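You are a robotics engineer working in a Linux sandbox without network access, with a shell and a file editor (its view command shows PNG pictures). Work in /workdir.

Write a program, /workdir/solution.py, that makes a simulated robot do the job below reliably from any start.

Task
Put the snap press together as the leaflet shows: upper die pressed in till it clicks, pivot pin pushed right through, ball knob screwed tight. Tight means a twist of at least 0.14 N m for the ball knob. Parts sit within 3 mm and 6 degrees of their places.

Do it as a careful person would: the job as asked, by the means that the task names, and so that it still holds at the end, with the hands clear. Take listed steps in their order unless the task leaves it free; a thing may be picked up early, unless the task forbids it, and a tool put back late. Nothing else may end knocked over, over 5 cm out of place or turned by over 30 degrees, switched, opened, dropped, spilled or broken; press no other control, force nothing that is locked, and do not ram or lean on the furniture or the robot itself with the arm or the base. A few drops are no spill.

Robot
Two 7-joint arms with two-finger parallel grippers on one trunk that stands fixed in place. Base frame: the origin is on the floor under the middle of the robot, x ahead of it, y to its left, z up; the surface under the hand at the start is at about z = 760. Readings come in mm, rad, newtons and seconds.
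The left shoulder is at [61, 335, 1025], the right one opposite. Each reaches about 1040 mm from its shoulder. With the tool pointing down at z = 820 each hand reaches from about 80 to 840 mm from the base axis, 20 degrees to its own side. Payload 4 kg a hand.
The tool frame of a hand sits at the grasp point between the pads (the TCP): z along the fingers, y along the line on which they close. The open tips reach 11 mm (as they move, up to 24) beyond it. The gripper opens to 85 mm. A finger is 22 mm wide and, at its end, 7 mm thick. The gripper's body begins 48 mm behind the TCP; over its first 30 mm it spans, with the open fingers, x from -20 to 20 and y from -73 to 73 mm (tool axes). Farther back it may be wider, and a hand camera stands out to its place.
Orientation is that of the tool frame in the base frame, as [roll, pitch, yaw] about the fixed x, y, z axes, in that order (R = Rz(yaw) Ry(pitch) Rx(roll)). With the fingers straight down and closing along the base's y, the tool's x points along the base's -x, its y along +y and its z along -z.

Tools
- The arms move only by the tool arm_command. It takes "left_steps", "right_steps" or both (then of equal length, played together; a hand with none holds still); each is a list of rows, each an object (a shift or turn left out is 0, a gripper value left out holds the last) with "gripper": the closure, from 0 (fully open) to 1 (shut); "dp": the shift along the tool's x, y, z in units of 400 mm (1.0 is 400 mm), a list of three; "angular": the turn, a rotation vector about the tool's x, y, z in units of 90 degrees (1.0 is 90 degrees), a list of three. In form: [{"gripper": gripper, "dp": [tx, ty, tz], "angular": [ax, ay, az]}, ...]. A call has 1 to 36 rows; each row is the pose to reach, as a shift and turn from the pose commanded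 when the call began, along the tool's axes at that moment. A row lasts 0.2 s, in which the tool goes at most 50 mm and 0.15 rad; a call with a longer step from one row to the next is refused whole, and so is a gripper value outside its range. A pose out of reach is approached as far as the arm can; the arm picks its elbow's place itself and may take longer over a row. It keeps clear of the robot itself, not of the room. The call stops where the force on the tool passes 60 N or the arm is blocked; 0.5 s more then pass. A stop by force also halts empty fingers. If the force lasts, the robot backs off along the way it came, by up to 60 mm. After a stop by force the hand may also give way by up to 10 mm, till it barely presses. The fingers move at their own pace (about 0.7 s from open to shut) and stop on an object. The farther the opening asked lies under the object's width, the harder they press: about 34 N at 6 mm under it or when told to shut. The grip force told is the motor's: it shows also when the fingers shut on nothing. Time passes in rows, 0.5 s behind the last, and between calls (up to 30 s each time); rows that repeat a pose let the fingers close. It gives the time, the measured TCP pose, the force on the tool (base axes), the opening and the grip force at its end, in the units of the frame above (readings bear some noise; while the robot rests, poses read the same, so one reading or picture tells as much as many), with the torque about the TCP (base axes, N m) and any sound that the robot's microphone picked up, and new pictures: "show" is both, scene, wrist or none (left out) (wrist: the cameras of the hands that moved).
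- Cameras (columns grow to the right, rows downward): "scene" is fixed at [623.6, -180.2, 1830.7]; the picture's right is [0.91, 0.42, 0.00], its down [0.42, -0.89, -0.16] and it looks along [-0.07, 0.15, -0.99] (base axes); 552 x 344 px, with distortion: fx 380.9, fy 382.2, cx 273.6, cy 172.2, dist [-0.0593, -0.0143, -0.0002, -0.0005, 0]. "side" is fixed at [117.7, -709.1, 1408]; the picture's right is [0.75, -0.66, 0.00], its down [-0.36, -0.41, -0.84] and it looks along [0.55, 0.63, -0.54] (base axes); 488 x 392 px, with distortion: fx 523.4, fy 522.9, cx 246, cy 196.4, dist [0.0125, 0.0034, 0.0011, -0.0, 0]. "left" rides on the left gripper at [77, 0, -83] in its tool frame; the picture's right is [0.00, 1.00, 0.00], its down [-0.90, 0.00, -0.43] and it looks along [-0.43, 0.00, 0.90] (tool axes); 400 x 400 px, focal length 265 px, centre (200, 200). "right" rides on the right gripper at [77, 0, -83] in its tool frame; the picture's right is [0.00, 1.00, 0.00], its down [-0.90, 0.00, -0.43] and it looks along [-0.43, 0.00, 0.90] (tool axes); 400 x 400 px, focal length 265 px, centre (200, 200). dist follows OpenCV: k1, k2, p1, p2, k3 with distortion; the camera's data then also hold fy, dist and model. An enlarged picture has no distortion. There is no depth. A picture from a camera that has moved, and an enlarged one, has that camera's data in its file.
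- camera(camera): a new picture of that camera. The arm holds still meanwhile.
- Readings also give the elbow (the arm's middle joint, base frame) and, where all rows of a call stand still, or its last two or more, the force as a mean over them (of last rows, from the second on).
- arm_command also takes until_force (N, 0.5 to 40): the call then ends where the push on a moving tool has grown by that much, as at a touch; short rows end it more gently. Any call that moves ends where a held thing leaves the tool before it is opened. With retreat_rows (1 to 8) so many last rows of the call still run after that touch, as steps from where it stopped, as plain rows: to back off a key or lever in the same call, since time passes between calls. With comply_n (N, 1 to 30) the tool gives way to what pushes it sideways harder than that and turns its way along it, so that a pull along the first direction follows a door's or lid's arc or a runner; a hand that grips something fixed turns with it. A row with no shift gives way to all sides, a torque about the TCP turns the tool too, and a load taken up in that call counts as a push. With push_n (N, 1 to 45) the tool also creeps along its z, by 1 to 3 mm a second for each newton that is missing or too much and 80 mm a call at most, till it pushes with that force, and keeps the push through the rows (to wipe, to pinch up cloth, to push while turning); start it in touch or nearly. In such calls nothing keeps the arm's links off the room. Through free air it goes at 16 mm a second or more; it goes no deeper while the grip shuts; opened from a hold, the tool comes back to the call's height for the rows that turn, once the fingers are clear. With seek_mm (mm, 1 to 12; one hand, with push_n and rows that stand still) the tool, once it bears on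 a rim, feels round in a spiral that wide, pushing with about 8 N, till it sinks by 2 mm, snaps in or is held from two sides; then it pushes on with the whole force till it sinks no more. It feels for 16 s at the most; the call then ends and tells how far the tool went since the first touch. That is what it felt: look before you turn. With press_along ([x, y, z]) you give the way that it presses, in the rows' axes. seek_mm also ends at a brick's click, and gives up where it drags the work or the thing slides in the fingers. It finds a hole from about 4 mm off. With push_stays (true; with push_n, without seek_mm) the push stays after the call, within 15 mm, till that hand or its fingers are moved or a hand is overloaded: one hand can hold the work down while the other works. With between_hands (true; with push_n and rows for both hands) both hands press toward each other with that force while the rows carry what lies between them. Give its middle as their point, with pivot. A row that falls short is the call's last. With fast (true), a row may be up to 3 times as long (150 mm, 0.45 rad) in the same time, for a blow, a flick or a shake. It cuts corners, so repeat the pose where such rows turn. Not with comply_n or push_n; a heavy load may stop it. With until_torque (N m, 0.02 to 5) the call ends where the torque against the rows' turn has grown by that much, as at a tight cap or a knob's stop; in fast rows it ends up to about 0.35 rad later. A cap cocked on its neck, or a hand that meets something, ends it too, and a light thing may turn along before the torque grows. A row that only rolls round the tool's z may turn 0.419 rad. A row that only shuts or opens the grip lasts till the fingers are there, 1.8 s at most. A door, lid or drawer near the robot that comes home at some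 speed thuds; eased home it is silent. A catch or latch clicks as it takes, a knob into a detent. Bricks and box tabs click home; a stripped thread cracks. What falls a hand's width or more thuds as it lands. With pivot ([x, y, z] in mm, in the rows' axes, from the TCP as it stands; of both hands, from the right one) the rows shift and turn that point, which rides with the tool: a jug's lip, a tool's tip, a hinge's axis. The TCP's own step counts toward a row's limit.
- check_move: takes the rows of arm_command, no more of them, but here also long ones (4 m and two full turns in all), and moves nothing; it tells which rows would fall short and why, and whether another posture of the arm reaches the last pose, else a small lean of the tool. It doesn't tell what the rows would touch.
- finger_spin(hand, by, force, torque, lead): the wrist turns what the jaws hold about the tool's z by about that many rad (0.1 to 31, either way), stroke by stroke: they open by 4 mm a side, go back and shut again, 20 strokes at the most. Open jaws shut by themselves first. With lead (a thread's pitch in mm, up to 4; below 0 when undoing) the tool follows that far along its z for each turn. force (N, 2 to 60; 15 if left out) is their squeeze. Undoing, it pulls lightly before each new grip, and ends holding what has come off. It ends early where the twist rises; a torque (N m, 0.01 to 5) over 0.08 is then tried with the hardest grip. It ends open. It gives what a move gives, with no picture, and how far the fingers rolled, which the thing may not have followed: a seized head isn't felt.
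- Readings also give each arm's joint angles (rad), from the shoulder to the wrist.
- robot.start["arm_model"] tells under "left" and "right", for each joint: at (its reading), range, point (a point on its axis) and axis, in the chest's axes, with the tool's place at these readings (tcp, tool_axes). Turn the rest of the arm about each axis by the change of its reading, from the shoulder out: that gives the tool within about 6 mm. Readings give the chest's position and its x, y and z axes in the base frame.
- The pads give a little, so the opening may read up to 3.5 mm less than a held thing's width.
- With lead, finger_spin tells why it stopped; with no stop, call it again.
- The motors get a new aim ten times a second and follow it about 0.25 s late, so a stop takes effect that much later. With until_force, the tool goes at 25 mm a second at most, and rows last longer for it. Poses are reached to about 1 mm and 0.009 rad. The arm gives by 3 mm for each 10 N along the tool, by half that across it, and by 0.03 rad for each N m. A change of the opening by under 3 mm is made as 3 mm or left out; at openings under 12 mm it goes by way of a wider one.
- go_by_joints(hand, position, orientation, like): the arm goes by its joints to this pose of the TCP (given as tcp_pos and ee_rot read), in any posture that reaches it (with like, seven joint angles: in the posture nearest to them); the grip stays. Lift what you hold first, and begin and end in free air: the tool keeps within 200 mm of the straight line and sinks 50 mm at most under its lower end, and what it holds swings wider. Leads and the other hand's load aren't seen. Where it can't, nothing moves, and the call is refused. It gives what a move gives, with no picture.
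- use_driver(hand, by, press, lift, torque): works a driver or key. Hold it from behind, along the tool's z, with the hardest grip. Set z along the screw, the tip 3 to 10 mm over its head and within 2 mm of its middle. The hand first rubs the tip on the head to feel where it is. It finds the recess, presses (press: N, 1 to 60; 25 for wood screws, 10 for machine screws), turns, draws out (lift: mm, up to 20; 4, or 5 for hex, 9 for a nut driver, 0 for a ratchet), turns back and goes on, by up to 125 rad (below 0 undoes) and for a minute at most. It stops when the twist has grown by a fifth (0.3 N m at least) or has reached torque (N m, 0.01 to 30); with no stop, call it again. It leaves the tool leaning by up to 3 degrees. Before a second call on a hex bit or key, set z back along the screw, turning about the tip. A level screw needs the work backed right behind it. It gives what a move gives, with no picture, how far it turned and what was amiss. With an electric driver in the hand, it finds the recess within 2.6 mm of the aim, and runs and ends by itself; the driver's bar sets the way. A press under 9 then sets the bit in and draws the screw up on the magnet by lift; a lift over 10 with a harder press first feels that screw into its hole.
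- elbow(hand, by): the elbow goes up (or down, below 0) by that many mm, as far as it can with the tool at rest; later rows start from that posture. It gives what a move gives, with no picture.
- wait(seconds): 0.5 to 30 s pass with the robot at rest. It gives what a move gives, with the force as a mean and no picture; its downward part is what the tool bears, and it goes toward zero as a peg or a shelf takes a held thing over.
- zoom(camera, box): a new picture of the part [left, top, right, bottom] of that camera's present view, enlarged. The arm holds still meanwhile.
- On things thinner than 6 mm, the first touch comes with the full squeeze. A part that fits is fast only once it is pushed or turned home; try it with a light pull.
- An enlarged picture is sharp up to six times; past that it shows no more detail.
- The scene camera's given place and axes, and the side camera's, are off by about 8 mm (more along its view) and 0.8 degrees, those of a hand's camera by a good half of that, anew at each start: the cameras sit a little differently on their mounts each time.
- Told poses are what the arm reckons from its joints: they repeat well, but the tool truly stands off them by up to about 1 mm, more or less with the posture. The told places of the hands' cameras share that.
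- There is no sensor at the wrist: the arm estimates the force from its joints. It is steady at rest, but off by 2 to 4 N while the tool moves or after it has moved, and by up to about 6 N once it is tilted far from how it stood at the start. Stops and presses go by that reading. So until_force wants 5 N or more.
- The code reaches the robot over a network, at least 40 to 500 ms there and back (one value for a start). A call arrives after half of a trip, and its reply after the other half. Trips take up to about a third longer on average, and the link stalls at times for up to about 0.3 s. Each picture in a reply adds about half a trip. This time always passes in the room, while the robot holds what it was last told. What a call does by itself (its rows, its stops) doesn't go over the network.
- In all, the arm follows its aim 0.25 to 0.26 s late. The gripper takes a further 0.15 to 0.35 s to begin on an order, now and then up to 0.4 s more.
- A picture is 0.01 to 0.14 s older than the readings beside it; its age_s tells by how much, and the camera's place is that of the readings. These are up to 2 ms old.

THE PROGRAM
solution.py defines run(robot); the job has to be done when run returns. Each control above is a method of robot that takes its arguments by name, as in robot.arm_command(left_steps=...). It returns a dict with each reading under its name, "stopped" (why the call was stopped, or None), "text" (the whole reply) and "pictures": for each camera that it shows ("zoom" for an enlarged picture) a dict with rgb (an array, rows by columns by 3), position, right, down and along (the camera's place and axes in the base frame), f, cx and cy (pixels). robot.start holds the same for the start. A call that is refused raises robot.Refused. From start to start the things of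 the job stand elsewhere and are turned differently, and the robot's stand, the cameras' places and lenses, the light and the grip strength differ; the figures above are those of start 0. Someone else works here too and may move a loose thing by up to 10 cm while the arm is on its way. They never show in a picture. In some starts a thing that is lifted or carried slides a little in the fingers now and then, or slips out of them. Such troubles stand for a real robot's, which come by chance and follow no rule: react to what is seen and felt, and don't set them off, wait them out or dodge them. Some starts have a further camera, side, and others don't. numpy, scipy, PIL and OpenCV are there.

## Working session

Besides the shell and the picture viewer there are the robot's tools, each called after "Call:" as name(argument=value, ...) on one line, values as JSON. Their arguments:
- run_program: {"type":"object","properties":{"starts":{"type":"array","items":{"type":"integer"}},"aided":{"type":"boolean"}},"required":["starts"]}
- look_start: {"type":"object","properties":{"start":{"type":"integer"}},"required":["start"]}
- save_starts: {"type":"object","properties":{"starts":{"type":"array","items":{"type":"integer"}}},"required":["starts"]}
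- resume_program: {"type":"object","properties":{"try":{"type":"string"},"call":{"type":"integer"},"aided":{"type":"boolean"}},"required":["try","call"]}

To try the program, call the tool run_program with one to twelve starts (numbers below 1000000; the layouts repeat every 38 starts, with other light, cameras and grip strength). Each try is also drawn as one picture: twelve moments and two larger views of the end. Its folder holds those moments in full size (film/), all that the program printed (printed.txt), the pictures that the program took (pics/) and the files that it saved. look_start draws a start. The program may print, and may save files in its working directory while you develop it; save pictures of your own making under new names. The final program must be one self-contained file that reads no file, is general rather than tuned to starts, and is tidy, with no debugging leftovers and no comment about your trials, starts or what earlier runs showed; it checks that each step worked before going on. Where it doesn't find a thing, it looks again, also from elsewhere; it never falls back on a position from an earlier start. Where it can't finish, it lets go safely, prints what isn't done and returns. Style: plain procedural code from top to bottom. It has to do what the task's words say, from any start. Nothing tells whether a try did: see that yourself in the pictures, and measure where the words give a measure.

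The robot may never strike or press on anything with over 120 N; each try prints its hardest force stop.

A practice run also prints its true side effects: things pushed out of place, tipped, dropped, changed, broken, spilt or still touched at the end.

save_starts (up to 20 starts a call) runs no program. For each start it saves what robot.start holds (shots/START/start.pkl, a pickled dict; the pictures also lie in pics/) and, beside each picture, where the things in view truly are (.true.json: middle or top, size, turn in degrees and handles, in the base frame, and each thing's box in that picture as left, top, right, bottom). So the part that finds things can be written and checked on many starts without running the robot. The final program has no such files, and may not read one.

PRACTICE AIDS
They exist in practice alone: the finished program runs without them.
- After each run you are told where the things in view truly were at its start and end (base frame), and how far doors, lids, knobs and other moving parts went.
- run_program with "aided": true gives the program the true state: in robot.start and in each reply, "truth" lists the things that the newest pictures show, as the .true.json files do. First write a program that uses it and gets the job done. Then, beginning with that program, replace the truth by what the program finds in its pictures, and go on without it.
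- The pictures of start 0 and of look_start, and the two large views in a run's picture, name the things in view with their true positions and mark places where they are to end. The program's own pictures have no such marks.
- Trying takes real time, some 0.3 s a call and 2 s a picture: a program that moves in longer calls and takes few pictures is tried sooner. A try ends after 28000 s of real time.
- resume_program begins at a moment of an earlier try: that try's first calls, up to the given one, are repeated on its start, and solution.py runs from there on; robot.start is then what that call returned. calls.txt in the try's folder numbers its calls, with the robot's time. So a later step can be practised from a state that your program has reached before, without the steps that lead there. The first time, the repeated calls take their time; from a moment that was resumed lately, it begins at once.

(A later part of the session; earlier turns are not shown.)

View /tmp/a.jpg

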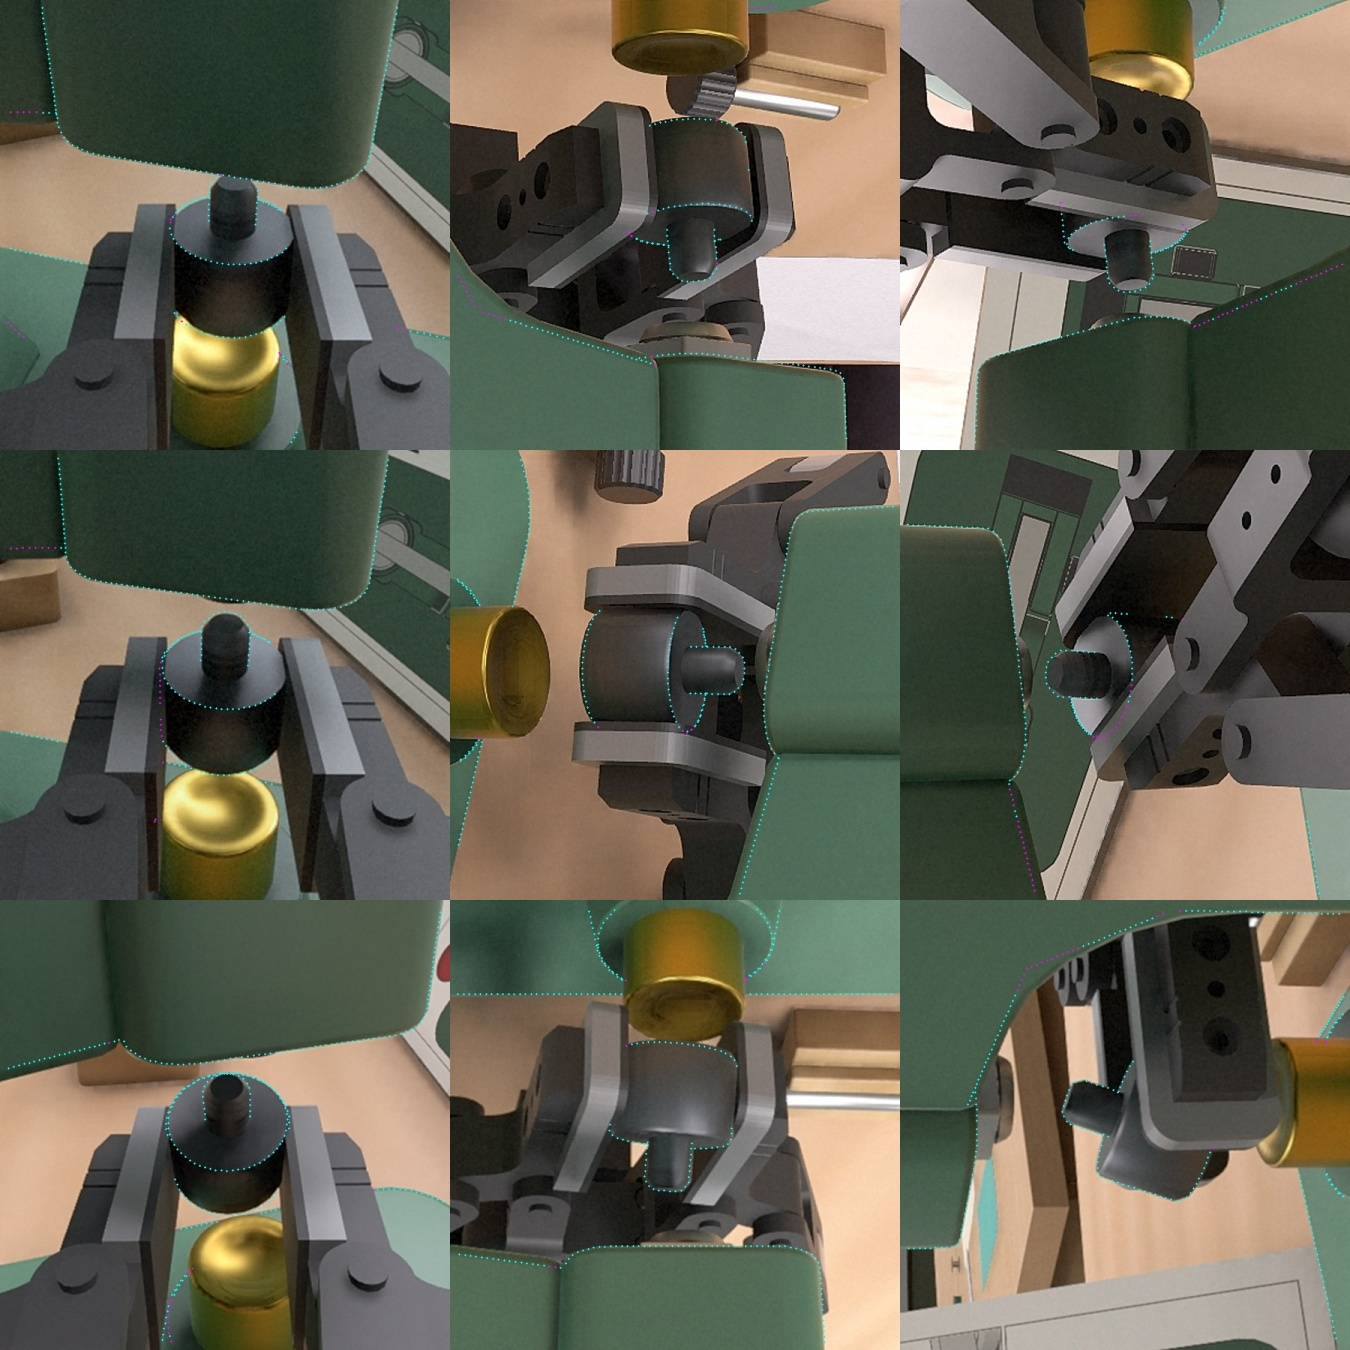

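```bash
cd /workdir/dev; wc -l p*.py dbg.py; cat b.sh; cat dbg.py; ls /workdir /workdir/runs | head -100
```

```text
  192 p1_shapes.py
  369 p2_arm.py
  139 p3a_take.py
  360 p3b_see.py
  191 p3c_find.py
  180 p4_plan.py
  370 p5_job.py
  105 dbg.py
 1906 total
#!/bin/bash
# b.sh            : development build;  b.sh RUN CALL : build that resumes from runs/RUN/state_CALL.pkl;  b.sh final
cd /workdir/dev; F="p1_shapes.py p2_arm.py p3a_take.py p3b_see.py p3c_find.py p4_plan.py p5_job.py"
if [ "$1" = final ]; then cat $F > ../solution.py; exit; fi
cat $F dbg.py > ../solution.py
if [ -n "$1" ]; then echo "STATE = '$(base64 -w0 ../runs/$1/state_$2.pkl)'; CALL = $2" >> ../solution.py; fi
if [ -n "$3" ]; then cat $3 >> ../solution.py; fi
python3 -m pyflakes ../solution.py 2>/dev/null; python3 -c "exec(open('../solution.py').read())"


# ---- development harness
import pickle, time, base64
np.set_printoptions(precision=2, suppress=True, linewidth=200)
NAMES = {"snap press frame": "frame", "lower die": "lower die", "return spring": "spring", "square ram": "ram", "press lever": "lever",
         "pivot pin": "pin", "upper die": "upper die", "ball knob": "knob", "die rack": "rack", "pin cradle": "cradle"}
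TRUTH, T0, N, DEPTH, SHOT = {}, time.time(), [0], [0], [0]
def say(*a): print("[%d %ds]" % (N[0], time.time() - T0) + " " * DEPTH[0], *a, flush=True)
def wrap(name, after=None, before=None, nest=False):
    f = globals()[name]
    def g(*a, **k):
        memo = before(*a, **k) if before else None
        DEPTH[0] += nest
        try: r = f(*a, **k)
        finally: DEPTH[0] -= nest
        if after: after(r, memo, *a, **k)
        return r
    globals()[name] = g
def rel(P): 
    Q = inv(things["frame"]) @ P; return "%s r%s" % (Q[:3, 3], np.degrees(rotation_of(Q)).round(1))
def dev(name, P):
    Q = inv(before_seat(name, 0)) @ P; z = before_seat(name, 0)[:3, :3].T @ P[:3, 2]
    return "d%s tilt%s yaw %.1f" % (Q[:3, 3], np.degrees(z[:2]).round(1), heading(Q))
def picture(tag, views, poses, names):
    ims = []
    for view in views:
        k = 600 / max(view["rgb"].shape[:2]); im = cv2.resize((255 * (view["rgb"] / 255.) ** 0.75).astype(np.uint8), None, fx=k, fy=k, interpolation=cv2.INTER_CUBIC)
        for name in names:
            if name not in poses: continue
            P, W = outline(name, poses, view)
            if len(P) == 0: continue
            s, nr, sz = across(view, P, W); ok = edge_gaps(view, s, nr)[0] < 1 + 0.4 / sz
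            for p, o in zip((s + 0.5) * k - 0.5, ok): cv2.circle(im, (int(round(p[0])), int(round(p[1]))), 1, (0, 255, 255) if o else (255, 0, 255), -1)
        ims.append(cv2.copyMakeBorder(im, 0, 600 - im.shape[0], 0, 0, cv2.BORDER_CONSTANT))
    SHOT[0] += 1; f = "v%02d_%s" % (SHOT[0], tag.replace(" ", ""))
    cv2.imwrite(f + ".jpg", np.hstack(ims)[..., ::-1])
    pickle.dump(dict(views=[{k: v for k, v in w.items() if k not in ("edges", "colours", "top")} for w in views], poses=poses, eyes=dict(eyes), things=dict(things), fitted=dict(fitted),
                     tools={h: tool(h) for h in HANDS}, held=dict(held), truth=dict(TRUTH)), open(f + ".pkl", "wb"))
    return f
class Spy:
    def __init__(s, robot): s.r = robot; s.start = robot.start; s.Refused = robot.Refused
    def __getattr__(s, control):
        def f(**k):
            try: r = getattr(s.r, control)(**k)
            except s.r.Refused as e:
                say("REFUSED", control, str(e)[:150]); raise
            N[0] += 1; link["t"] = r.get("time_s", 0)
            for th in r.get("truth") or []: TRUTH[NAMES.get(th["name"], th["name"])] = th
            if r["stopped"] and "as much as was asked" not in r["stopped"]: say("STOPPED", control, r["stopped"][:150])
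            for l in r["text"].split("\n"):
                if l.startswith("heard") or "out of reach" in l: say("TEXT", l[:150])
            return r
        return f
def truth(name):
    t = TRUTH.get(name); return "" if not t else "truth %s y%s t%s" % (t["centre"], t["yaw"], t["tilt"])
def _state(name): pickle.dump(dict(things=things, fitted=fitted, held=held, eyes=eyes, arms=arms, places=link["places"], scene={k: v for k, v in link["pictures"]["scene"].items() if k != "rgb"}), open("state_%d.pkl" % N[0], "wb")); say("=====", name)
def _ease(r, m, hand, goal, step, limit=8):
    if link.get("verbose") or r > 1.5: say("ease", hand[0], "went %.1f short %.2f" % (m - r, r), "F", things["frame"][:3, :3].T @ force(hand))
def _measure(r, m, name, expected, axes, spread, views):
    poses = {**scene(), name: expected if r is None else r}
    f = picture("m_" + name, views, poses, ["frame", name] + ["lever"] * (name in ("knob", "pin")))
    say(f, "None" if r is None else "moved %s %s" % ((inv(axes) @ r @ inv(expected) @ axes)[:3, 3], np.degrees(rotation_of(inv(axes) @ r @ inv(expected) @ axes)).round(1)),
        "sup", np.array([support(name, poses, v)[0] for v in views]), np.array([support("frame", poses, v)[0] for v in views]), "frame moved", (inv(m) @ things["frame"])[:2, 3].round(1),
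        ("lever %s %s" % (dev("lever", poses["lever"]), np.array([support("lever", poses, v)[0] for v in views]))) if name in ("knob", "pin") and "lever" in fitted else "")
def _recognise(r, m, name, views, middle, reach, known, guesses=()):
    if views[-1]["camera"] != "scene" and name != "frame" and (len(views) > 1 or r is None or r[1] < 0.5):
        f = picture("r_" + name, views, {**known, **({name: r[0]} if r else {})}, [name])
        say(f, None if r is None else "%s z%s sup %.2f" % (middle_of(name, r[0]).round(1), r[0][:3, 2], r[1]), truth(name))
def _survey(r, m, view, names):
    say(picture("survey", [view], scene(), list(scene())), " ".join("%s%s" % (n[:3], middle_of(n, things[n]).round().astype(int)) if n in things else n + ":NONE" for n in names))
def _plan(r, m, name, onward):
    if r: c, h, g, p, q = r[0]; say("plan", h, g["zone"], "slope %d" % np.degrees(np.arcsin(-p[2][2, 2])), "cost %.1f" % c, len(r))
wrap("put_in", before=_state, nest=True)
wrap("ease", _ease, lambda hand, goal, *a, **k: short_of(hand, goal))
wrap("measure", _measure, lambda *a: things["frame"])
wrap("recognise", _recognise)
wrap("survey", _survey)
wrap("plan_fetch", _plan)
wrap("calibrate", lambda r, m, views: say("calibrated", r[:3, 3], "%.1f" % heading(r), np.array([support("frame", {"frame": r}, v)[0] for v in views]), truth("frame"), views[0]["camera"], np.r_[eyes[views[0]["camera"]][:3, 3], np.degrees(rotation_of(eyes[views[0]["camera"]]))]))
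wrap("close_on", lambda r, m, hand, name, width: name in fitted or say("grip", hand, name, m, "->", opening(hand), force(hand)), lambda hand, *a: opening(hand))
wrap("check", lambda r, m, name, *a, **k: say("check", name, "%.2f" % r, dev(name, things["frame"] @ fitted[name]), truth(name)))
wrap("press", lambda r, m, hand, way, n, **k: say("press", hand[0], n, "z %.1f" % tool(hand)[2, 3], [force(h)[2] for h in HANDS]))
wrap("finish", before=lambda: _state("finish"), nest=True)
wrap("recover", before=lambda: _state("recover"), nest=True)
wrap("put_down", before=lambda hand: say("put_down", hand))
wrap("hand_over", before=lambda hand, *a: say("hand_over", hand))
wrap("frame_given", lambda r, m, hand: say("frame_given %.2f" % r, things["frame"][:3, :3].T @ force(hand)))
wrap("last_look", lambda r, m, hand, name: say("last_look", hand, name, (r - scene()[name])[:3, 3]))
def _swing(r, m, hand, axis, degrees, sink, **k):
    if k: say("stroke %.0f" % heading(m[0] @ inv(tool(hand))), "T", np.array(link[hand + "_wrist_torque"]) - m[1], "F0", things["frame"][:3, :3].T @ m[2], "F", things["frame"][:3, :3].T @ force(hand), opening(hand), "%.1fs" % (r["time_s"] - m[3]), (r["stopped"] or "")[:60])
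wrap("swing", _swing, lambda hand, *a, **k: (tool(hand), np.array(link[hand + "_wrist_torque"]), force(hand), link.get("t", 0)))
wrap("plan_strokes", lambda r, m, hand, grip: np.isfinite(r[0]) and r[0] < 1.6 and say("strokes", hand, grip["zone"], "%.1f" % r[0]))
wrap("travel", lambda r, m, hand, *a: r or say("travel failed", hand))
_run = run
def run(robot):
    robot = Spy(robot)
    if "STATE" in globals():
        S = pickle.loads(base64.b64decode(STATE)); N[0] = CALL
        def wake(robot):
            link.update(robot.start, robot=robot, heard="", places=S["places"], pictures={"scene": S["scene"]}); link["verbose"] = 1
            for k in ("things", "fitted", "held", "eyes", "arms"): globals()[k].update(S[k])
            call("wait", seconds=0.5)
        globals().update(wake=wake, get_bearings=lambda: None)
    _run(robot)
/workdir:
dev
mont.py
pics
runs
shots
solution.py
start0

/workdir/runs:
002_start0
004_start0
005_start0
006_start0
007_start0
008_start0
009_start0
010_start0
011_start0
012_start0
013_start0
014_start0
015_start0
016_start0
017_start0
018_start0
019_start0
020_start0
021_start0
022_start39
022_start42
023_start39
023_start42
024_start38
024_start40
024_start41
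024_start42
024_start43
024_start44
024_start45
024_start46
024_start47
024_start48
025_start38
026_start38
026_start39
026_start40
026_start41
026_start42
026_start43
026_start44
026_start45
026_start46
026_start47
026_start48
026_start49
```

```bash
cd /workdir/dev; cat p1_shapes.py p2_arm.py
```

```text
"""Put the snap press together as its leaflet shows.

Poses are 4 x 4 matrices, lengths are in mm. Every thing is a few convex solids; the same
solids serve to find it in the pictures and to keep the arms clear of it.
"""
import itertools

import cv2
import numpy as np
from scipy.sparse.csgraph import dijkstra
from scipy.spatial import ConvexHull
from scipy.spatial.distance import cdist
from scipy.spatial.transform import Rotation

TABLE = 760.0
HANDS = ("left", "right")
OTHER = {"left": "right", "right": "left"}
SIDE = {"left": 1, "right": -1}

link = {}      # the robot and its newest readings
arms = {}      # hand -> its kinematic model
eyes = {}      # camera -> correction of its told pose
things = {}    # name -> pose of each thing that stands on the table
fitted = {}    # name -> pose, in the frame's axes, of each part that is in the press
held = {}      # hand -> (name, pose in the tool's axes, width between the pads)
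chance = np.random.default_rng(0)


class Setback(Exception):
    """A step went amiss and has to be taken up again."""


# ---------------------------------------------------------------- poses

inv = np.linalg.inv
norm = np.linalg.norm


def shift(x=0.0, y=0.0, z=0.0):
    pose = np.eye(4)
    pose[:3, 3] = x, y, z
    return pose


def spin(vector):
    pose = np.eye(4)
    pose[:3, :3] = Rotation.from_rotvec(vector).as_matrix()
    return pose


def turn(axis, degrees):
    return spin(np.eye(3)["xyz".index(axis)] * np.radians(degrees))


def unit(vector):
    return vector / norm(vector, axis=-1, keepdims=True)


def placed(pose, points):
    """The points, carried by a pose or by each of a stack of poses."""
    return np.asarray(points, float) @ pose[..., :3, :3].swapaxes(-1, -2) + pose[..., None, :3, 3]


def rotation_of(pose):
    return Rotation.from_matrix(pose[..., :3, :3]).as_rotvec()


def heading(pose):
    return np.degrees(np.arctan2(pose[1, 0], pose[0, 0]))


def degrees_between(a, b):
    return np.degrees(np.arccos(np.clip(np.sum(a * b, -1), -1, 1)))


def raised(pose, height):
    return shift(z=height) @ pose


# ---------------------------------------------------------------- shapes

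DIAGONALS = unit(np.array([d for d in itertools.product((-1.0, 0, 1), repeat=3) if any(d)]))
UP = (0, 0, 1)


def circle(radius, z, count=36):
    angle = np.arange(count) * 2 * np.pi / count
    return np.c_[radius * np.cos(angle), radius * np.sin(angle), np.full(count, float(z))]


def lathe(*profile, count=36):
    return np.vstack([circle(radius, z, count) for radius, z in profile])


def grid(xs, ys, zs):
    return np.array(list(itertools.product(*map(np.atleast_1d, (xs, ys, zs)))), float)


def oblong(x0, x1, y0, y1, z):
    return np.array([(x0, y0, z), (x1, y0, z), (x1, y1, z), (x0, y1, z)], float)


def slab(core, radius, z0, z1, fillet):
    """A polygon grown by radius and drawn out along z, with rounded rims."""
    profile = [(radius - fillet * (1 - np.cos(a)), z) for a in np.radians([0, 30, 60, 90])
               for z in (z0 + fillet * (1 - np.sin(a)), z1 - fillet * (1 - np.sin(a)))]
    core = np.c_[np.array(core, float)[:, :2], np.zeros(len(core))]
    return (core[:, None] + lathe(*profile, count=24)).reshape(-1, 3)


def on_edge(points):
    """A shape drawn in x and y, stood up into x and z."""
    return points[:, [0, 2, 1]]


def solid(points):
    hull = ConvexHull(points)
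    points = points[hull.vertices]
    normals = unit(np.unique(np.r_[hull.equations[:, :3], DIAGONALS].round(2), axis=0))
    low, high = points.min(0), points.max(0)
    return {"points": points, "normals": normals, "reach": (points @ normals.T).max(0), "low": low, "high": high,
            "middle": np.r_[(low + high) / 2, 1], "radius": norm(points - (low + high) / 2, axis=1).max()}


def shape(solids, lines=()):
    """Convex solids, and closed lines (with the way that they face) that show on them."""
    return {"solids": [solid(points) for points in solids], "lines": lines}


# The frame's origin is on the table under the ram; x points to the column, -y to the pin's head.
ANVIL, GUIDE_TOP, FORK_FLOOR, FORK_TOP, CHEEK = 39.5, 151.8, 197.0, 223.0, 16.0
PIVOT = np.array([85.3, 0, 208.2])
STUD = -184.8
COLUMN_CORES = ([(19, 116.8), (75, 109), (75, 155.9), (19, 148.8)],
                [(59.3, 160), (65.6, 194), (108.3, 194), (111.6, 123), (69, 94), (55, 113)],
                [(68.5, 110), (71.5, 19), (123.7, 19), (111, 127)], [(56, 19), (75, 43), (90, 19)])
CHEEK_CORE = oblong(68.7, 107.4, 200.6, 219.4, 0)
LEVER_SIDE = np.array([(19, 11, 0), (19, -10.5, 0), (-105, -10.5, 0), (-178, 0, 0), (-178, 11, 0)], float)
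BALL = [(17.8 * np.cos(a), 19 + 17.8 * np.sin(a)) for a in np.radians(np.linspace(-30, 88, 11))]

SHAPES = {
    "frame": shape(
        [slab(oblong(-52.5, 112.8, -27.6, 27.6, 0), 22.3, 1.6, 19.2, 3.4),
         lathe((21.8, 19.2), (17.9, ANVIL)),
         slab(oblong(-12.6, 12.6, -12.6, 12.6, 0), 8.3, 112.2, GUIDE_TOP, 1.5),
         lathe((20.75, GUIDE_TOP), (20.75, 155), (20.25, 155.5)),
         *[on_edge(slab(core, 3, -15.8, 15.8, 3)) for core in COLUMN_CORES],
         on_edge(slab(CHEEK_CORE, 3.6, 7, CHEEK, 0.5)),
         on_edge(slab(CHEEK_CORE, 3.6, -CHEEK, -7, 0.5))],
        [(circle(4.7, ANVIL), UP), (circle(17.6, ANVIL), UP), (circle(17.9, 155.5), UP),
         (oblong(-8.4, 8.4, -8.4, 8.4, GUIDE_TOP), UP),
         (on_edge(circle(4.4, CHEEK)) + PIVOT, (0, 1, 0)), (on_edge(circle(4.4, -CHEEK)) + PIVOT, (0, -1, 0))]),
    "lower die": shape([lathe((11.5, 14.3), (11.9, 14.7), (11.9, 30.6), (11.5, 31)), lathe((4, 0), (4.7, 0.8), (4.7, 14.3))],
                       [(circle(11.5, 31), UP)]),
    "spring": shape([lathe((14.3, 0), (15.6, 1.3), (15.6, 30.7), (14.3, 32))]),
    "ram": shape([lathe((15, 80), (16.5, 81.5), (16.5, 90.2), (13.7, 93)),
                  np.r_[grid((-7.9, 7.9), (-7.9, 7.9), (2.5, 80)), oblong(-6, 6, -6, 6, 0)]],
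                 [(circle(14.6, 93), UP)] + [(grid(7.9 * x, 7.9 * y, (2.5, 80)), (0.4 * x, 0.4 * y, 0)) for x in (-1, 1) for y in (-1, 1)]),
    "upper die": shape([lathe((10.3, 0), (11, 0.7), (11, 14.8), (10.5, 15.3)), lathe((4, 15.3), (4, 23), (2.8, 24.5))],
                       [(circle(10.6, 15.3), UP)]),
    "lever": shape(
        [on_edge(np.r_[LEVER_SIDE + (0, 0, 5.8), LEVER_SIDE - (0, 0, 5.8)]),
         lathe((7.2, 0.5), (8.6, 2), (8.6, 10), (7.6, 11)) + (STUD, 0, 0),
         lathe((3.85, 11), (3.85, 22), (3.1, 23)) + (STUD, 0, 0)],
        [(oblong(-105, -14, -5.6, 5.6, 11), UP), (oblong(-14, 18.5, -5.6, 5.6, 11), UP),
         (grid((-178, -105), -5.6, 11), UP), (grid((-178, -105), 5.6, 11), UP),
         (on_edge(circle(4.2, 5.8)), (0, 1, 0)), (on_edge(circle(4.2, -5.8)), (0, -1, 0))]),
    "pin": shape([lathe((8.3, 0), (8.95, 0.7), (8.95, 10.9), (7.85, 12)), lathe((2.7, -38), (3.85, -35.3), (3.85, 0))]),
    "knob": shape([lathe((10.5, 0), *BALL)]),
    "rack": shape([slab(oblong(-64, 64, -22, 22, 0), 6, 0, 26, 0.5)], [(oblong(-69.5, 69.5, -27.5, 27.5, 26), UP)]),
    "cradle": shape([grid((-20, 20), (-20, 20), (0, 19))]),
    "leaflet": shape([np.r_[grid((-210, 210), -96, (0, 4)), grid((-210, 210), (54, 58), 265)], grid((-210, 210), (-90, 96), (0, 4))]),
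}

SEATS = {
    "lower die": shift(z=25),
    "spring": shift(z=GUIDE_TOP),
    "ram": shift(z=FORK_FLOOR - 93),
    "upper die": shift(z=FORK_FLOOR - 93 - 15.3),
    "lever": shift(*PIVOT),
    "pin": shift(*PIVOT) @ shift(y=-CHEEK) @ turn("x", 90),
    "knob": shift(*PIVOT) @ shift(STUD, 0, 11),
}


def scene(without=()):
    """All that stands on the table, as name -> pose."""
    poses = dict(things)
    poses.update({name: things["frame"] @ pose for name, pose in fitted.items()})
    return {name: pose for name, pose in poses.items() if name not in without}


# ---------------------------------------------------------------- the robot's body

CAMERA = shift(77, 0, -83) @ turn("y", -25.45) @ turn("z", 90)
DOWN = turn("y", 180)
SWIVELS = np.radians([-40, -20, 0, 15, 30, 45, 60, 80])


def tip(width):
    """How far the fingertips reach beyond the TCP at this opening."""
    return np.sqrt(57 ** 2 - (width / 2 - 5.5) ** 2) - 33


def hand_balls(width):
    """The gripper as balls (x, y, z, radius) in the tool's axes."""
    y, z = width / 2, tip(width)
    knuckle, elbow = np.array([0, y + 23, z - 50]), np.array([0, 56 + width / 11, -66 - width / 4])
    finger = [(grid((-7.5, -2.5, 2.5, 7.5), y + 3.5, z - np.arange(3.5, 36, 5)), 3.5),
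              (grid(0, y + 6.7, z - np.arange(11, 40, 6)), 7),
              (grid((-7, 7), y + np.array([7, 15, 23]), z - 46), 7.5),
              (np.linspace(knuckle, elbow, 4)[1:], 14)]
    finger += [(np.linspace((x, y + 7, z - 62), (x, 14, -76), 3), 8) for x in (-11.5, 11.5)]
    body = [(grid(0, (-22, 0, 22), (-69, -88)), 22), (circle(27, -112, 8), 14),
            (grid(0, 0, np.arange(-130, -260, -30)), 42), (grid(-42, (-5, 5), (-95, -112)), 17),
            (grid(82, (-4, 4), -99), 23), (grid(55, 0, -115), 12), (grid(60, (-30, 0, 30), -150), 25)]
    parts = finger + [(points * (1, -1, 1), radius) for points, radius in finger] + body
    return np.vstack([np.c_[points, np.full(len(points), radius)] for points, radius in parts])


def part_balls(name, pose):
    """A part as small balls along the edges of its solids' boxes."""
    balls = []
    for piece in SHAPES[name]["solids"]:
        low, high = piece["low"], piece["high"]
        radius = min(high - low) / 2
        axes = [np.linspace(a + radius, b - radius, 1 + int((b - a - 1.5 * radius) // radius)) for a, b in zip(low, high)]
        centres = placed(pose, grid(*axes))
        balls.append(np.c_[centres, np.full(len(centres), radius * 1.2)])
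    return np.vstack(balls)


def load_arm(model, chest):
    arm = {"at": np.array(model["at"]), "range": np.array(model["range"]), "axis": unit(np.array(model["axis"])),
           "point": np.array(model["point"]) + chest, "tool": shift(*(np.array(model["tcp"]) + chest))}
    arm["tool"][:3, :3] = Rotation.from_matrix(np.array(model["tool_axes"]).T).as_matrix()
    tool, points, axes = (value[0] for value in forward(arm, np.zeros(7)))
    arm.update(shoulder=points[1], lengths=np.diff(np.r_[points[[1, 3, 5], 2], tool[2, 3]]),
               signs=axes.sum(1).round(), upright=tool[:3, :3])
    return arm


def forward(arm, angles):
    """Tool poses, and points and axes of the joints, for a stack of postures."""
    angles = np.atleast_2d(angles)
    pose = np.tile(np.eye(4), (len(angles), 1, 1))
    points, axes = [], []
    for point, axis, change in zip(arm["point"], arm["axis"], (angles - arm["at"]).T):
        points.append(pose[:, :3, :3] @ point + pose[:, :3, 3])
        axes.append(pose[:, :3, :3] @ axis)
        pose[:, :3, :3] = pose[:, :3, :3] @ Rotation.from_rotvec(change[:, None] * axis).as_matrix()
        pose[:, :3, 3] = points[-1] - pose[:, :3, :3] @ point
    return pose @ arm["tool"], np.stack(points, 1), np.stack(axes, 1)


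def exact_posture(hand, pose, angles):
    """The posture next to the given one that puts the tool at the pose."""
    arm = arms[hand]
    for _ in range(12):
        tool, points, axes = (value[0] for value in forward(arm, angles))
        error = np.r_[(pose[:3, 3] - tool[:3, 3]) / 300, rotation_of(pose @ inv(tool))]
        rates = np.c_[np.cross(axes, tool[:3, 3] - points) / 300, axes]
        step = rates @ np.linalg.solve(rates.T @ rates + 1e-3 * np.eye(6), error)
        angles = np.clip(angles + step / max(1, 2 * abs(step).max()), *(arm["range"] + (0.04, -0.04)).T)
    return angles


def ball_joint(rotation):
    """Both ways to make a rotation from turns about z, y and z."""
    first = np.arctan2(rotation[..., 1, 2], rotation[..., 0, 2])
    second = np.arccos(np.clip(rotation[..., 2, 2], -1, 1))
    third = np.arctan2(rotation[..., 2, 1], -rotation[..., 2, 0])
    other = [first - np.copysign(np.pi, first), -second, third - np.copysign(np.pi, third)]
    return np.stack([first, second, third], -1), np.stack(other, -1)


def all_postures(hand, poses):
    """For each pose: angles [..., swivel, branch, 7], elbows, wrist, and whether it is in reach."""
    arm = arms[hand]
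    upper, fore, last = arm["lengths"]
    wrist = (poses[..., :3, 3] - last * poses[..., :3, 2])[..., None, :]
    span = norm(wrist - arm["shoulder"], axis=-1, keepdims=True)
    along = (wrist - arm["shoulder"]) / span
    sideways = unit(np.cross(UP, along))
    out = np.cos(SWIVELS)[:, None] * np.cross(along, sideways) + SIDE[hand] * np.sin(SWIVELS)[:, None] * sideways
    cosine = np.clip((upper ** 2 + span ** 2 - fore ** 2) / (2 * upper * span), -0.9999, 0.9999)
    u = cosine * along + np.sqrt(1 - cosine ** 2) * out
    elbow = arm["shoulder"] + upper * u
    v = unit(wrist - elbow)
    hinge = np.cross(out, along)
    shoulders = ball_joint(np.stack([np.cross(hinge, u), hinge, u], -1))
    wrists = ball_joint(np.stack([np.cross(hinge, v), hinge, v], -2) @ (poses[..., None, :3, :3] @ arm["upright"].T))
    bend = np.radians(degrees_between(u, v))[..., None]
    angles = np.stack([np.concatenate([s, bend, w], -1) for s in shoulders for w in wrists], -2)
    return angles * arm["signs"], elbow, wrist, span[..., 0, 0] < upper + fore - 6


def arm_balls(hand, elbow, wrist):
    """Upper arm and forearm as balls, with some room to spare."""
    shoulder = arms[hand]["shoulder"]
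    centres = [shoulder + (elbow - shoulder) * t for t in (0.4, 0.55, 0.7, 0.85)]
    centres += [elbow + (wrist - elbow) * t for t in (0, 0.2, 0.4, 0.6, 0.8, 1)]
    return np.stack(centres, -2), np.array([62.0] * 5 + [56.0] * 5)


def tool_balls(hand):
    """The gripper as it is now, with what it holds."""
    balls = hand_balls(opening(hand))
    return np.r_[balls, part_balls(*held[hand][:2])] if hand in held else balls


def body_balls(hand, angles, balls):
    tools, points, _ = forward(arms[hand], angles)
    centres, radii = arm_balls(hand, points[:, 3], points[:, 5])
    return np.concatenate([centres, placed(tools, balls[:, :3])], 1), np.r_[radii, balls[:, 3]]


def room_gap(centres, radii, obstacles, far=40.0):
    """The least gap between each set of balls and the table or the obstacles."""
    points = centres.reshape(-1, 3)
    radii = np.broadcast_to(radii, centres.shape[:-1]).ravel()
    gaps = np.minimum(points[:, 2] - TABLE - radii, far)
    for name, pose in obstacles.items():
        solids = SHAPES[name]["solids"]
        corners = placed(pose, np.vstack([grid(*zip(piece["low"], piece["high"])) for piece in solids]))
        near = np.flatnonzero(points[:, 2] - radii - far < corners[:, 2].max())
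        near = near[np.maximum(corners.min(0) - points[near], points[near] - corners.max(0)).max(1) < radii[near] + far]
        local = placed(inv(pose), points[near])
        for piece in solids:
            close = np.maximum(piece["low"] - local, local - piece["high"]).max(1) - radii[near] < gaps[near]
            index = near[close]
            depth = (local[close] @ piece["normals"].T - piece["reach"]).max(1)
            gaps[index] = np.minimum(gaps[index], depth - radii[index])
    return gaps.reshape(centres.shape[:-1]).min(-1)


def ball_gap(centres, radii, others, far=40.0):
    """The least gap between each set of balls and some other balls (x, y, z, radius)."""
    points = centres.reshape(-1, 3)
    radii = np.broadcast_to(radii, centres.shape[:-1]).ravel()
    gaps = np.full(len(points), far)
    for group in (others[others[:, 3] < 12], others[others[:, 3] >= 12]):
        if len(group):
            low, high = (group[:, :3] - group[:, 3:]).min(0), (group[:, :3] + group[:, 3:]).max(0)
            near = np.flatnonzero(np.maximum(low - points, points - high).max(1) < radii + far)
            gaps[near] = np.minimum(gaps[near], (cdist(points[near], group[:, :3]) - group[:, 3]).min(1) - radii[near])
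    return gaps.reshape(centres.shape[:-1]).min(-1)


def robot_balls(hand, other_angles=None):
    """What this hand's arm must keep clear of: the trunk's post, both arms' feet and the other arm."""
    feet = [np.c_[grid(*arms[side]["shoulder"][:2], np.arange(780, 1050, 60)), np.full(5, 58)] for side in HANDS]
    post = np.c_[grid(0, 0, np.arange(780, 1700, 50)), np.full(19, 55)]
    other = OTHER[hand]
    centres, radii = body_balls(other, posture(other) if other_angles is None else other_angles, tool_balls(other))
    return np.vstack(feet + [post, np.c_[centres[0], radii]])


def best_postures(hand, paths, obstacles, others):
    """For each path of tool poses, its easiest first posture and that one's strain (inf if there is none)."""
    angles, elbow, wrist, in_reach = all_postures(hand, paths)
    low, high = arms[hand]["range"].T
    margin = np.minimum(angles - low, high - angles).min(-1)
    centres, radii = arm_balls(hand, elbow, wrist)
    gap = np.minimum(room_gap(centres, radii, obstacles), ball_gap(centres, radii, others))[..., None]
    strain = (np.maximum(0, 0.5 - margin) * 4 + np.maximum(0, 0.6 - abs(angles[..., 5])) * 4
              + np.maximum(0, 0.75 - angles[..., 3]) * 4 + np.maximum(0, 30 - gap) / 30
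              + 0.3 * abs(SWIVELS - 0.3)[:, None] + 0.3 * (angles[..., 1] < 0))
    strain[(margin < 0.12) | (gap < 0) | ~in_reach[..., None, None]] = np.inf
    jumps = abs(np.diff(angles, axis=1)).max(-1).max(1, initial=0)
    strain = np.where(jumps < 1.2, strain.max(1) + 0.5 * jumps, np.inf).reshape(len(paths), -1)
    first = angles[:, 0].reshape(len(paths), -1, 7)
    pick = (strain + 0.06 * abs(first - posture(hand)).sum(-1)).argmin(1)
    rows = np.arange(len(paths))
    return first[rows, pick], strain[rows, pick]


# ---------------------------------------------------------------- readings and moves

def call(control, **arguments):
    """Use a control of the robot; note its readings and sounds, and whether a hand has lost its part."""
    reply = getattr(link["robot"], control)(**arguments)
    link.update({key: value for key, value in reply.items() if key.startswith(HANDS)})
    link["heard"] += "".join(line for line in reply["text"].splitlines() if line.startswith("heard"))
    for hand, (name, carried, width) in list(held.items()):
        if opening(hand) < max(width - 5, 3):
            del held[hand]
            things[name] = shift(*middle_of(name, tool(hand) @ carried)[:2]) @ laid(name, LEVEL)
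            raise Setback(f"the {name} slipped out of the fingers")
    return reply


def tool(hand):
    pose = shift(*link[hand + "_tcp_pos"])
    pose[:3, :3] = Rotation.from_euler("xyz", link[hand + "_ee_rot"]).as_matrix()
    return pose


def posture(hand):
    return np.array(link[hand + "_joint angles"])


def opening(hand):
    return link[hand + "_opening"]


def force(hand):
    return np.array(link[hand + "_ft_force"])


def follow(hand, changes, **options):
    """Move the tool through poses given in its own axes, one in each row."""
    rows = [{"dp": list(change[:3, 3] / 400), "angular": list(rotation_of(change) * 2 / np.pi)} for change in changes]
    return call("arm_command", **{hand + "_steps": rows}, **options)


def glide(hand, goal, step, **options):
    """Move the tool straight to the goal, by about step mm a row."""
    change = inv(tool(hand)) @ goal
    way, angle = change[:3, 3], rotation_of(change)
    count = int(np.clip(np.ceil(max(norm(way) / step, norm(angle) / min(0.09, step / 100))), 1, 36))
    return follow(hand, [shift(*way * t) @ spin(angle * t) for t in np.arange(1, count + 1) / count], **options)


def short_of(hand, goal):
    return norm(tool(hand)[:3, 3] - goal[:3, 3])


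def settle(hand, goal, within=2.0):
    """Move straight to the goal through free air, and correct till the tool is there."""
    for _ in range(5):
        if glide(hand, goal, 10)["stopped"]:
            raise Setback(f"the {hand} arm was stopped on its way")
        if short_of(hand, goal) < within and norm(rotation_of(inv(goal) @ tool(hand))) < within / 50:
            return
    if short_of(hand, goal) > within + 3:
        raise Setback(f"the {hand} arm fell short")


def ease(hand, goal, step, limit=8):
    """Move straight to the goal till something resists; gives how far short of it the tool is."""
    for _ in range(4):
        before = short_of(hand, goal)
        if not glide(hand, goal, step, until_force=limit)["stopped"] or not 1.5 < short_of(hand, goal) < before - 3:
            break
    return short_of(hand, goal)


def set_jaws(hand, width):
    call("arm_command", **{hand + "_steps": [{"gripper": float(np.clip(1 - width / 85, 0, 1))}] * 2})
    return opening(hand)


def find_way(hand, start, goal, obstacles):
    """Postures from start to goal between which the arm can swing freely, or None."""
    balls, others = tool_balls(hand), robot_balls(hand)

    def gaps(angles):
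        centres, radii = body_balls(hand, angles, balls)
        return np.minimum(room_gap(centres, radii, obstacles), ball_gap(centres, radii, others))

    ends = np.array([start, goal])
    end_gaps = gaps(ends)

    def free(angles):
        away = abs(angles[:, None] - ends).max(-1)
        return gaps(angles) >= np.minimum(24, (end_gaps - 2 + 40 * away).min(1))

    nodes = [start, goal]
    for angles, pose in zip(ends, forward(arms[hand], ends)[0]):
        nodes += [exact_posture(hand, raised(pose, up) @ shift(z=-back), angles)
                  for up, back in ((70, 0), (0, 70), (160, 30), (280, 0))]
    nodes += list(start + chance.random((70, 1)) * (goal - start) + chance.normal(0, 0.45, (70, 7)))
    nodes = np.clip(nodes, *(arms[hand]["range"] + (0.1, -0.1)).T)
    nodes = np.r_[ends, nodes[2:][free(nodes[2:])]]
    weights = (1.5, 1.5, 1, 1, 0.6, 0.6, 0.3)
    lengths = cdist(nodes * weights, nodes * weights) + 0.1
    cleared = set()
    for _ in range(250):
        before = dijkstra(lengths, indices=1, return_predecessors=True)[1]
        if before[0] < 0:
            break
        way = [0]
        while way[-1] != 1:
            way.append(before[way[-1]])
        for a, b in zip(way, way[1:]):
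            if (a, b) not in cleared:
                if not free(np.linspace(nodes[a], nodes[b], 3 + int(norm((nodes[a] - nodes[b]) * weights) / 0.04))).all():
                    lengths[a, b] = lengths[b, a] = 0
                    break
                cleared.add((a, b))
        else:
            return nodes[way]
    return None


def short_swings(hand, start, goal):
    """Ends of swings so short that the tool's way in each is nearly straight."""
    middle = (start + goal) / 2
    a, b, c = forward(arms[hand], [start, middle, goal])[0][:, :3, 3]
    if norm(b - (a + c) / 2) < 18 and abs(goal - start).max() < 1.6:
        return [goal]
    return short_swings(hand, start, middle) + short_swings(hand, middle, goal)


def travel(hand, pose, angles):
    """Bring the tool to a pose in free air, in the given posture, round all that is in the way."""
    goal = exact_posture(hand, pose, angles)
    for _ in range(4):
        way = find_way(hand, posture(hand), goal, scene())
        if way is None:
            continue
        stops = [stop for a, b in zip(way, way[1:]) for stop in short_swings(hand, a, b)]
        poses = list(forward(arms[hand], stops)[0][:-1]) + [pose]
        try:
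            for stop, there in zip(stops, poses):
                reply = call("go_by_joints", hand=hand, position=list(there[:3, 3]), like=list(stop),
                             orientation=list(Rotation.from_matrix(there[:3, :3]).as_euler("xyz")))
                if reply["stopped"]:
                    break
            else:
                return True
        except link["robot"].Refused:
            continue
    return False


def rate_paths(hand, paths, bodies, obstacles, least, others):
    """Cost (inf if it can't be done) and first posture for each path of tool poses; bodies has the tool's balls at each pose."""
    cost, angles = np.full(len(paths), np.inf), np.zeros((len(paths), 7))
    good = np.flatnonzero(all_postures(hand, paths)[3].all(1))
    gap = np.full(len(paths), np.inf)
    for k, balls in enumerate(bodies):
        centres = placed(paths[good, k], balls[:, :3])
        gap[good] = np.minimum(gap[good], room_gap(centres, balls[:, 3], obstacles, least + 6))
        gap[good] = np.minimum(gap[good], ball_gap(centres, balls[:, 3], others, least + 6))
        good = good[gap[good] > least]
    if len(good):
        angles[good], strain = best_postures(hand, paths[good], obstacles, others)
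        cost[good] = strain + np.maximum(0, least + 5 - gap[good]) / 3
    return cost, angles


def go_to_best(hand, poses, extra):
    """Travel to the easiest of these poses and open the jaws, if empty, out of the camera's way; gives whether it got to one."""
    balls = tool_balls(hand) if hand in held else hand_balls(85)
    cost, angles = rate_paths(hand, poses[:, None], [balls], scene(), 18, robot_balls(hand))
    cost = cost + extra + 0.1 * abs(angles - posture(hand)).sum(1)
    there = any(travel(hand, poses[best], angles[best]) for best in np.argsort(cost)[:3] if np.isfinite(cost[best]))
    if there and hand not in held and opening(hand) < 80:
        set_jaws(hand, 85)
    return there


def wake(robot):
    link.update(robot.start, robot=robot, heard="")
    for hand in HANDS:
        arms[hand] = load_arm(robot.start["arm_model"][hand], np.array(robot.start["chest position"]))
    eyes.update({camera: np.eye(4) for camera in robot.start["pictures"]})
```

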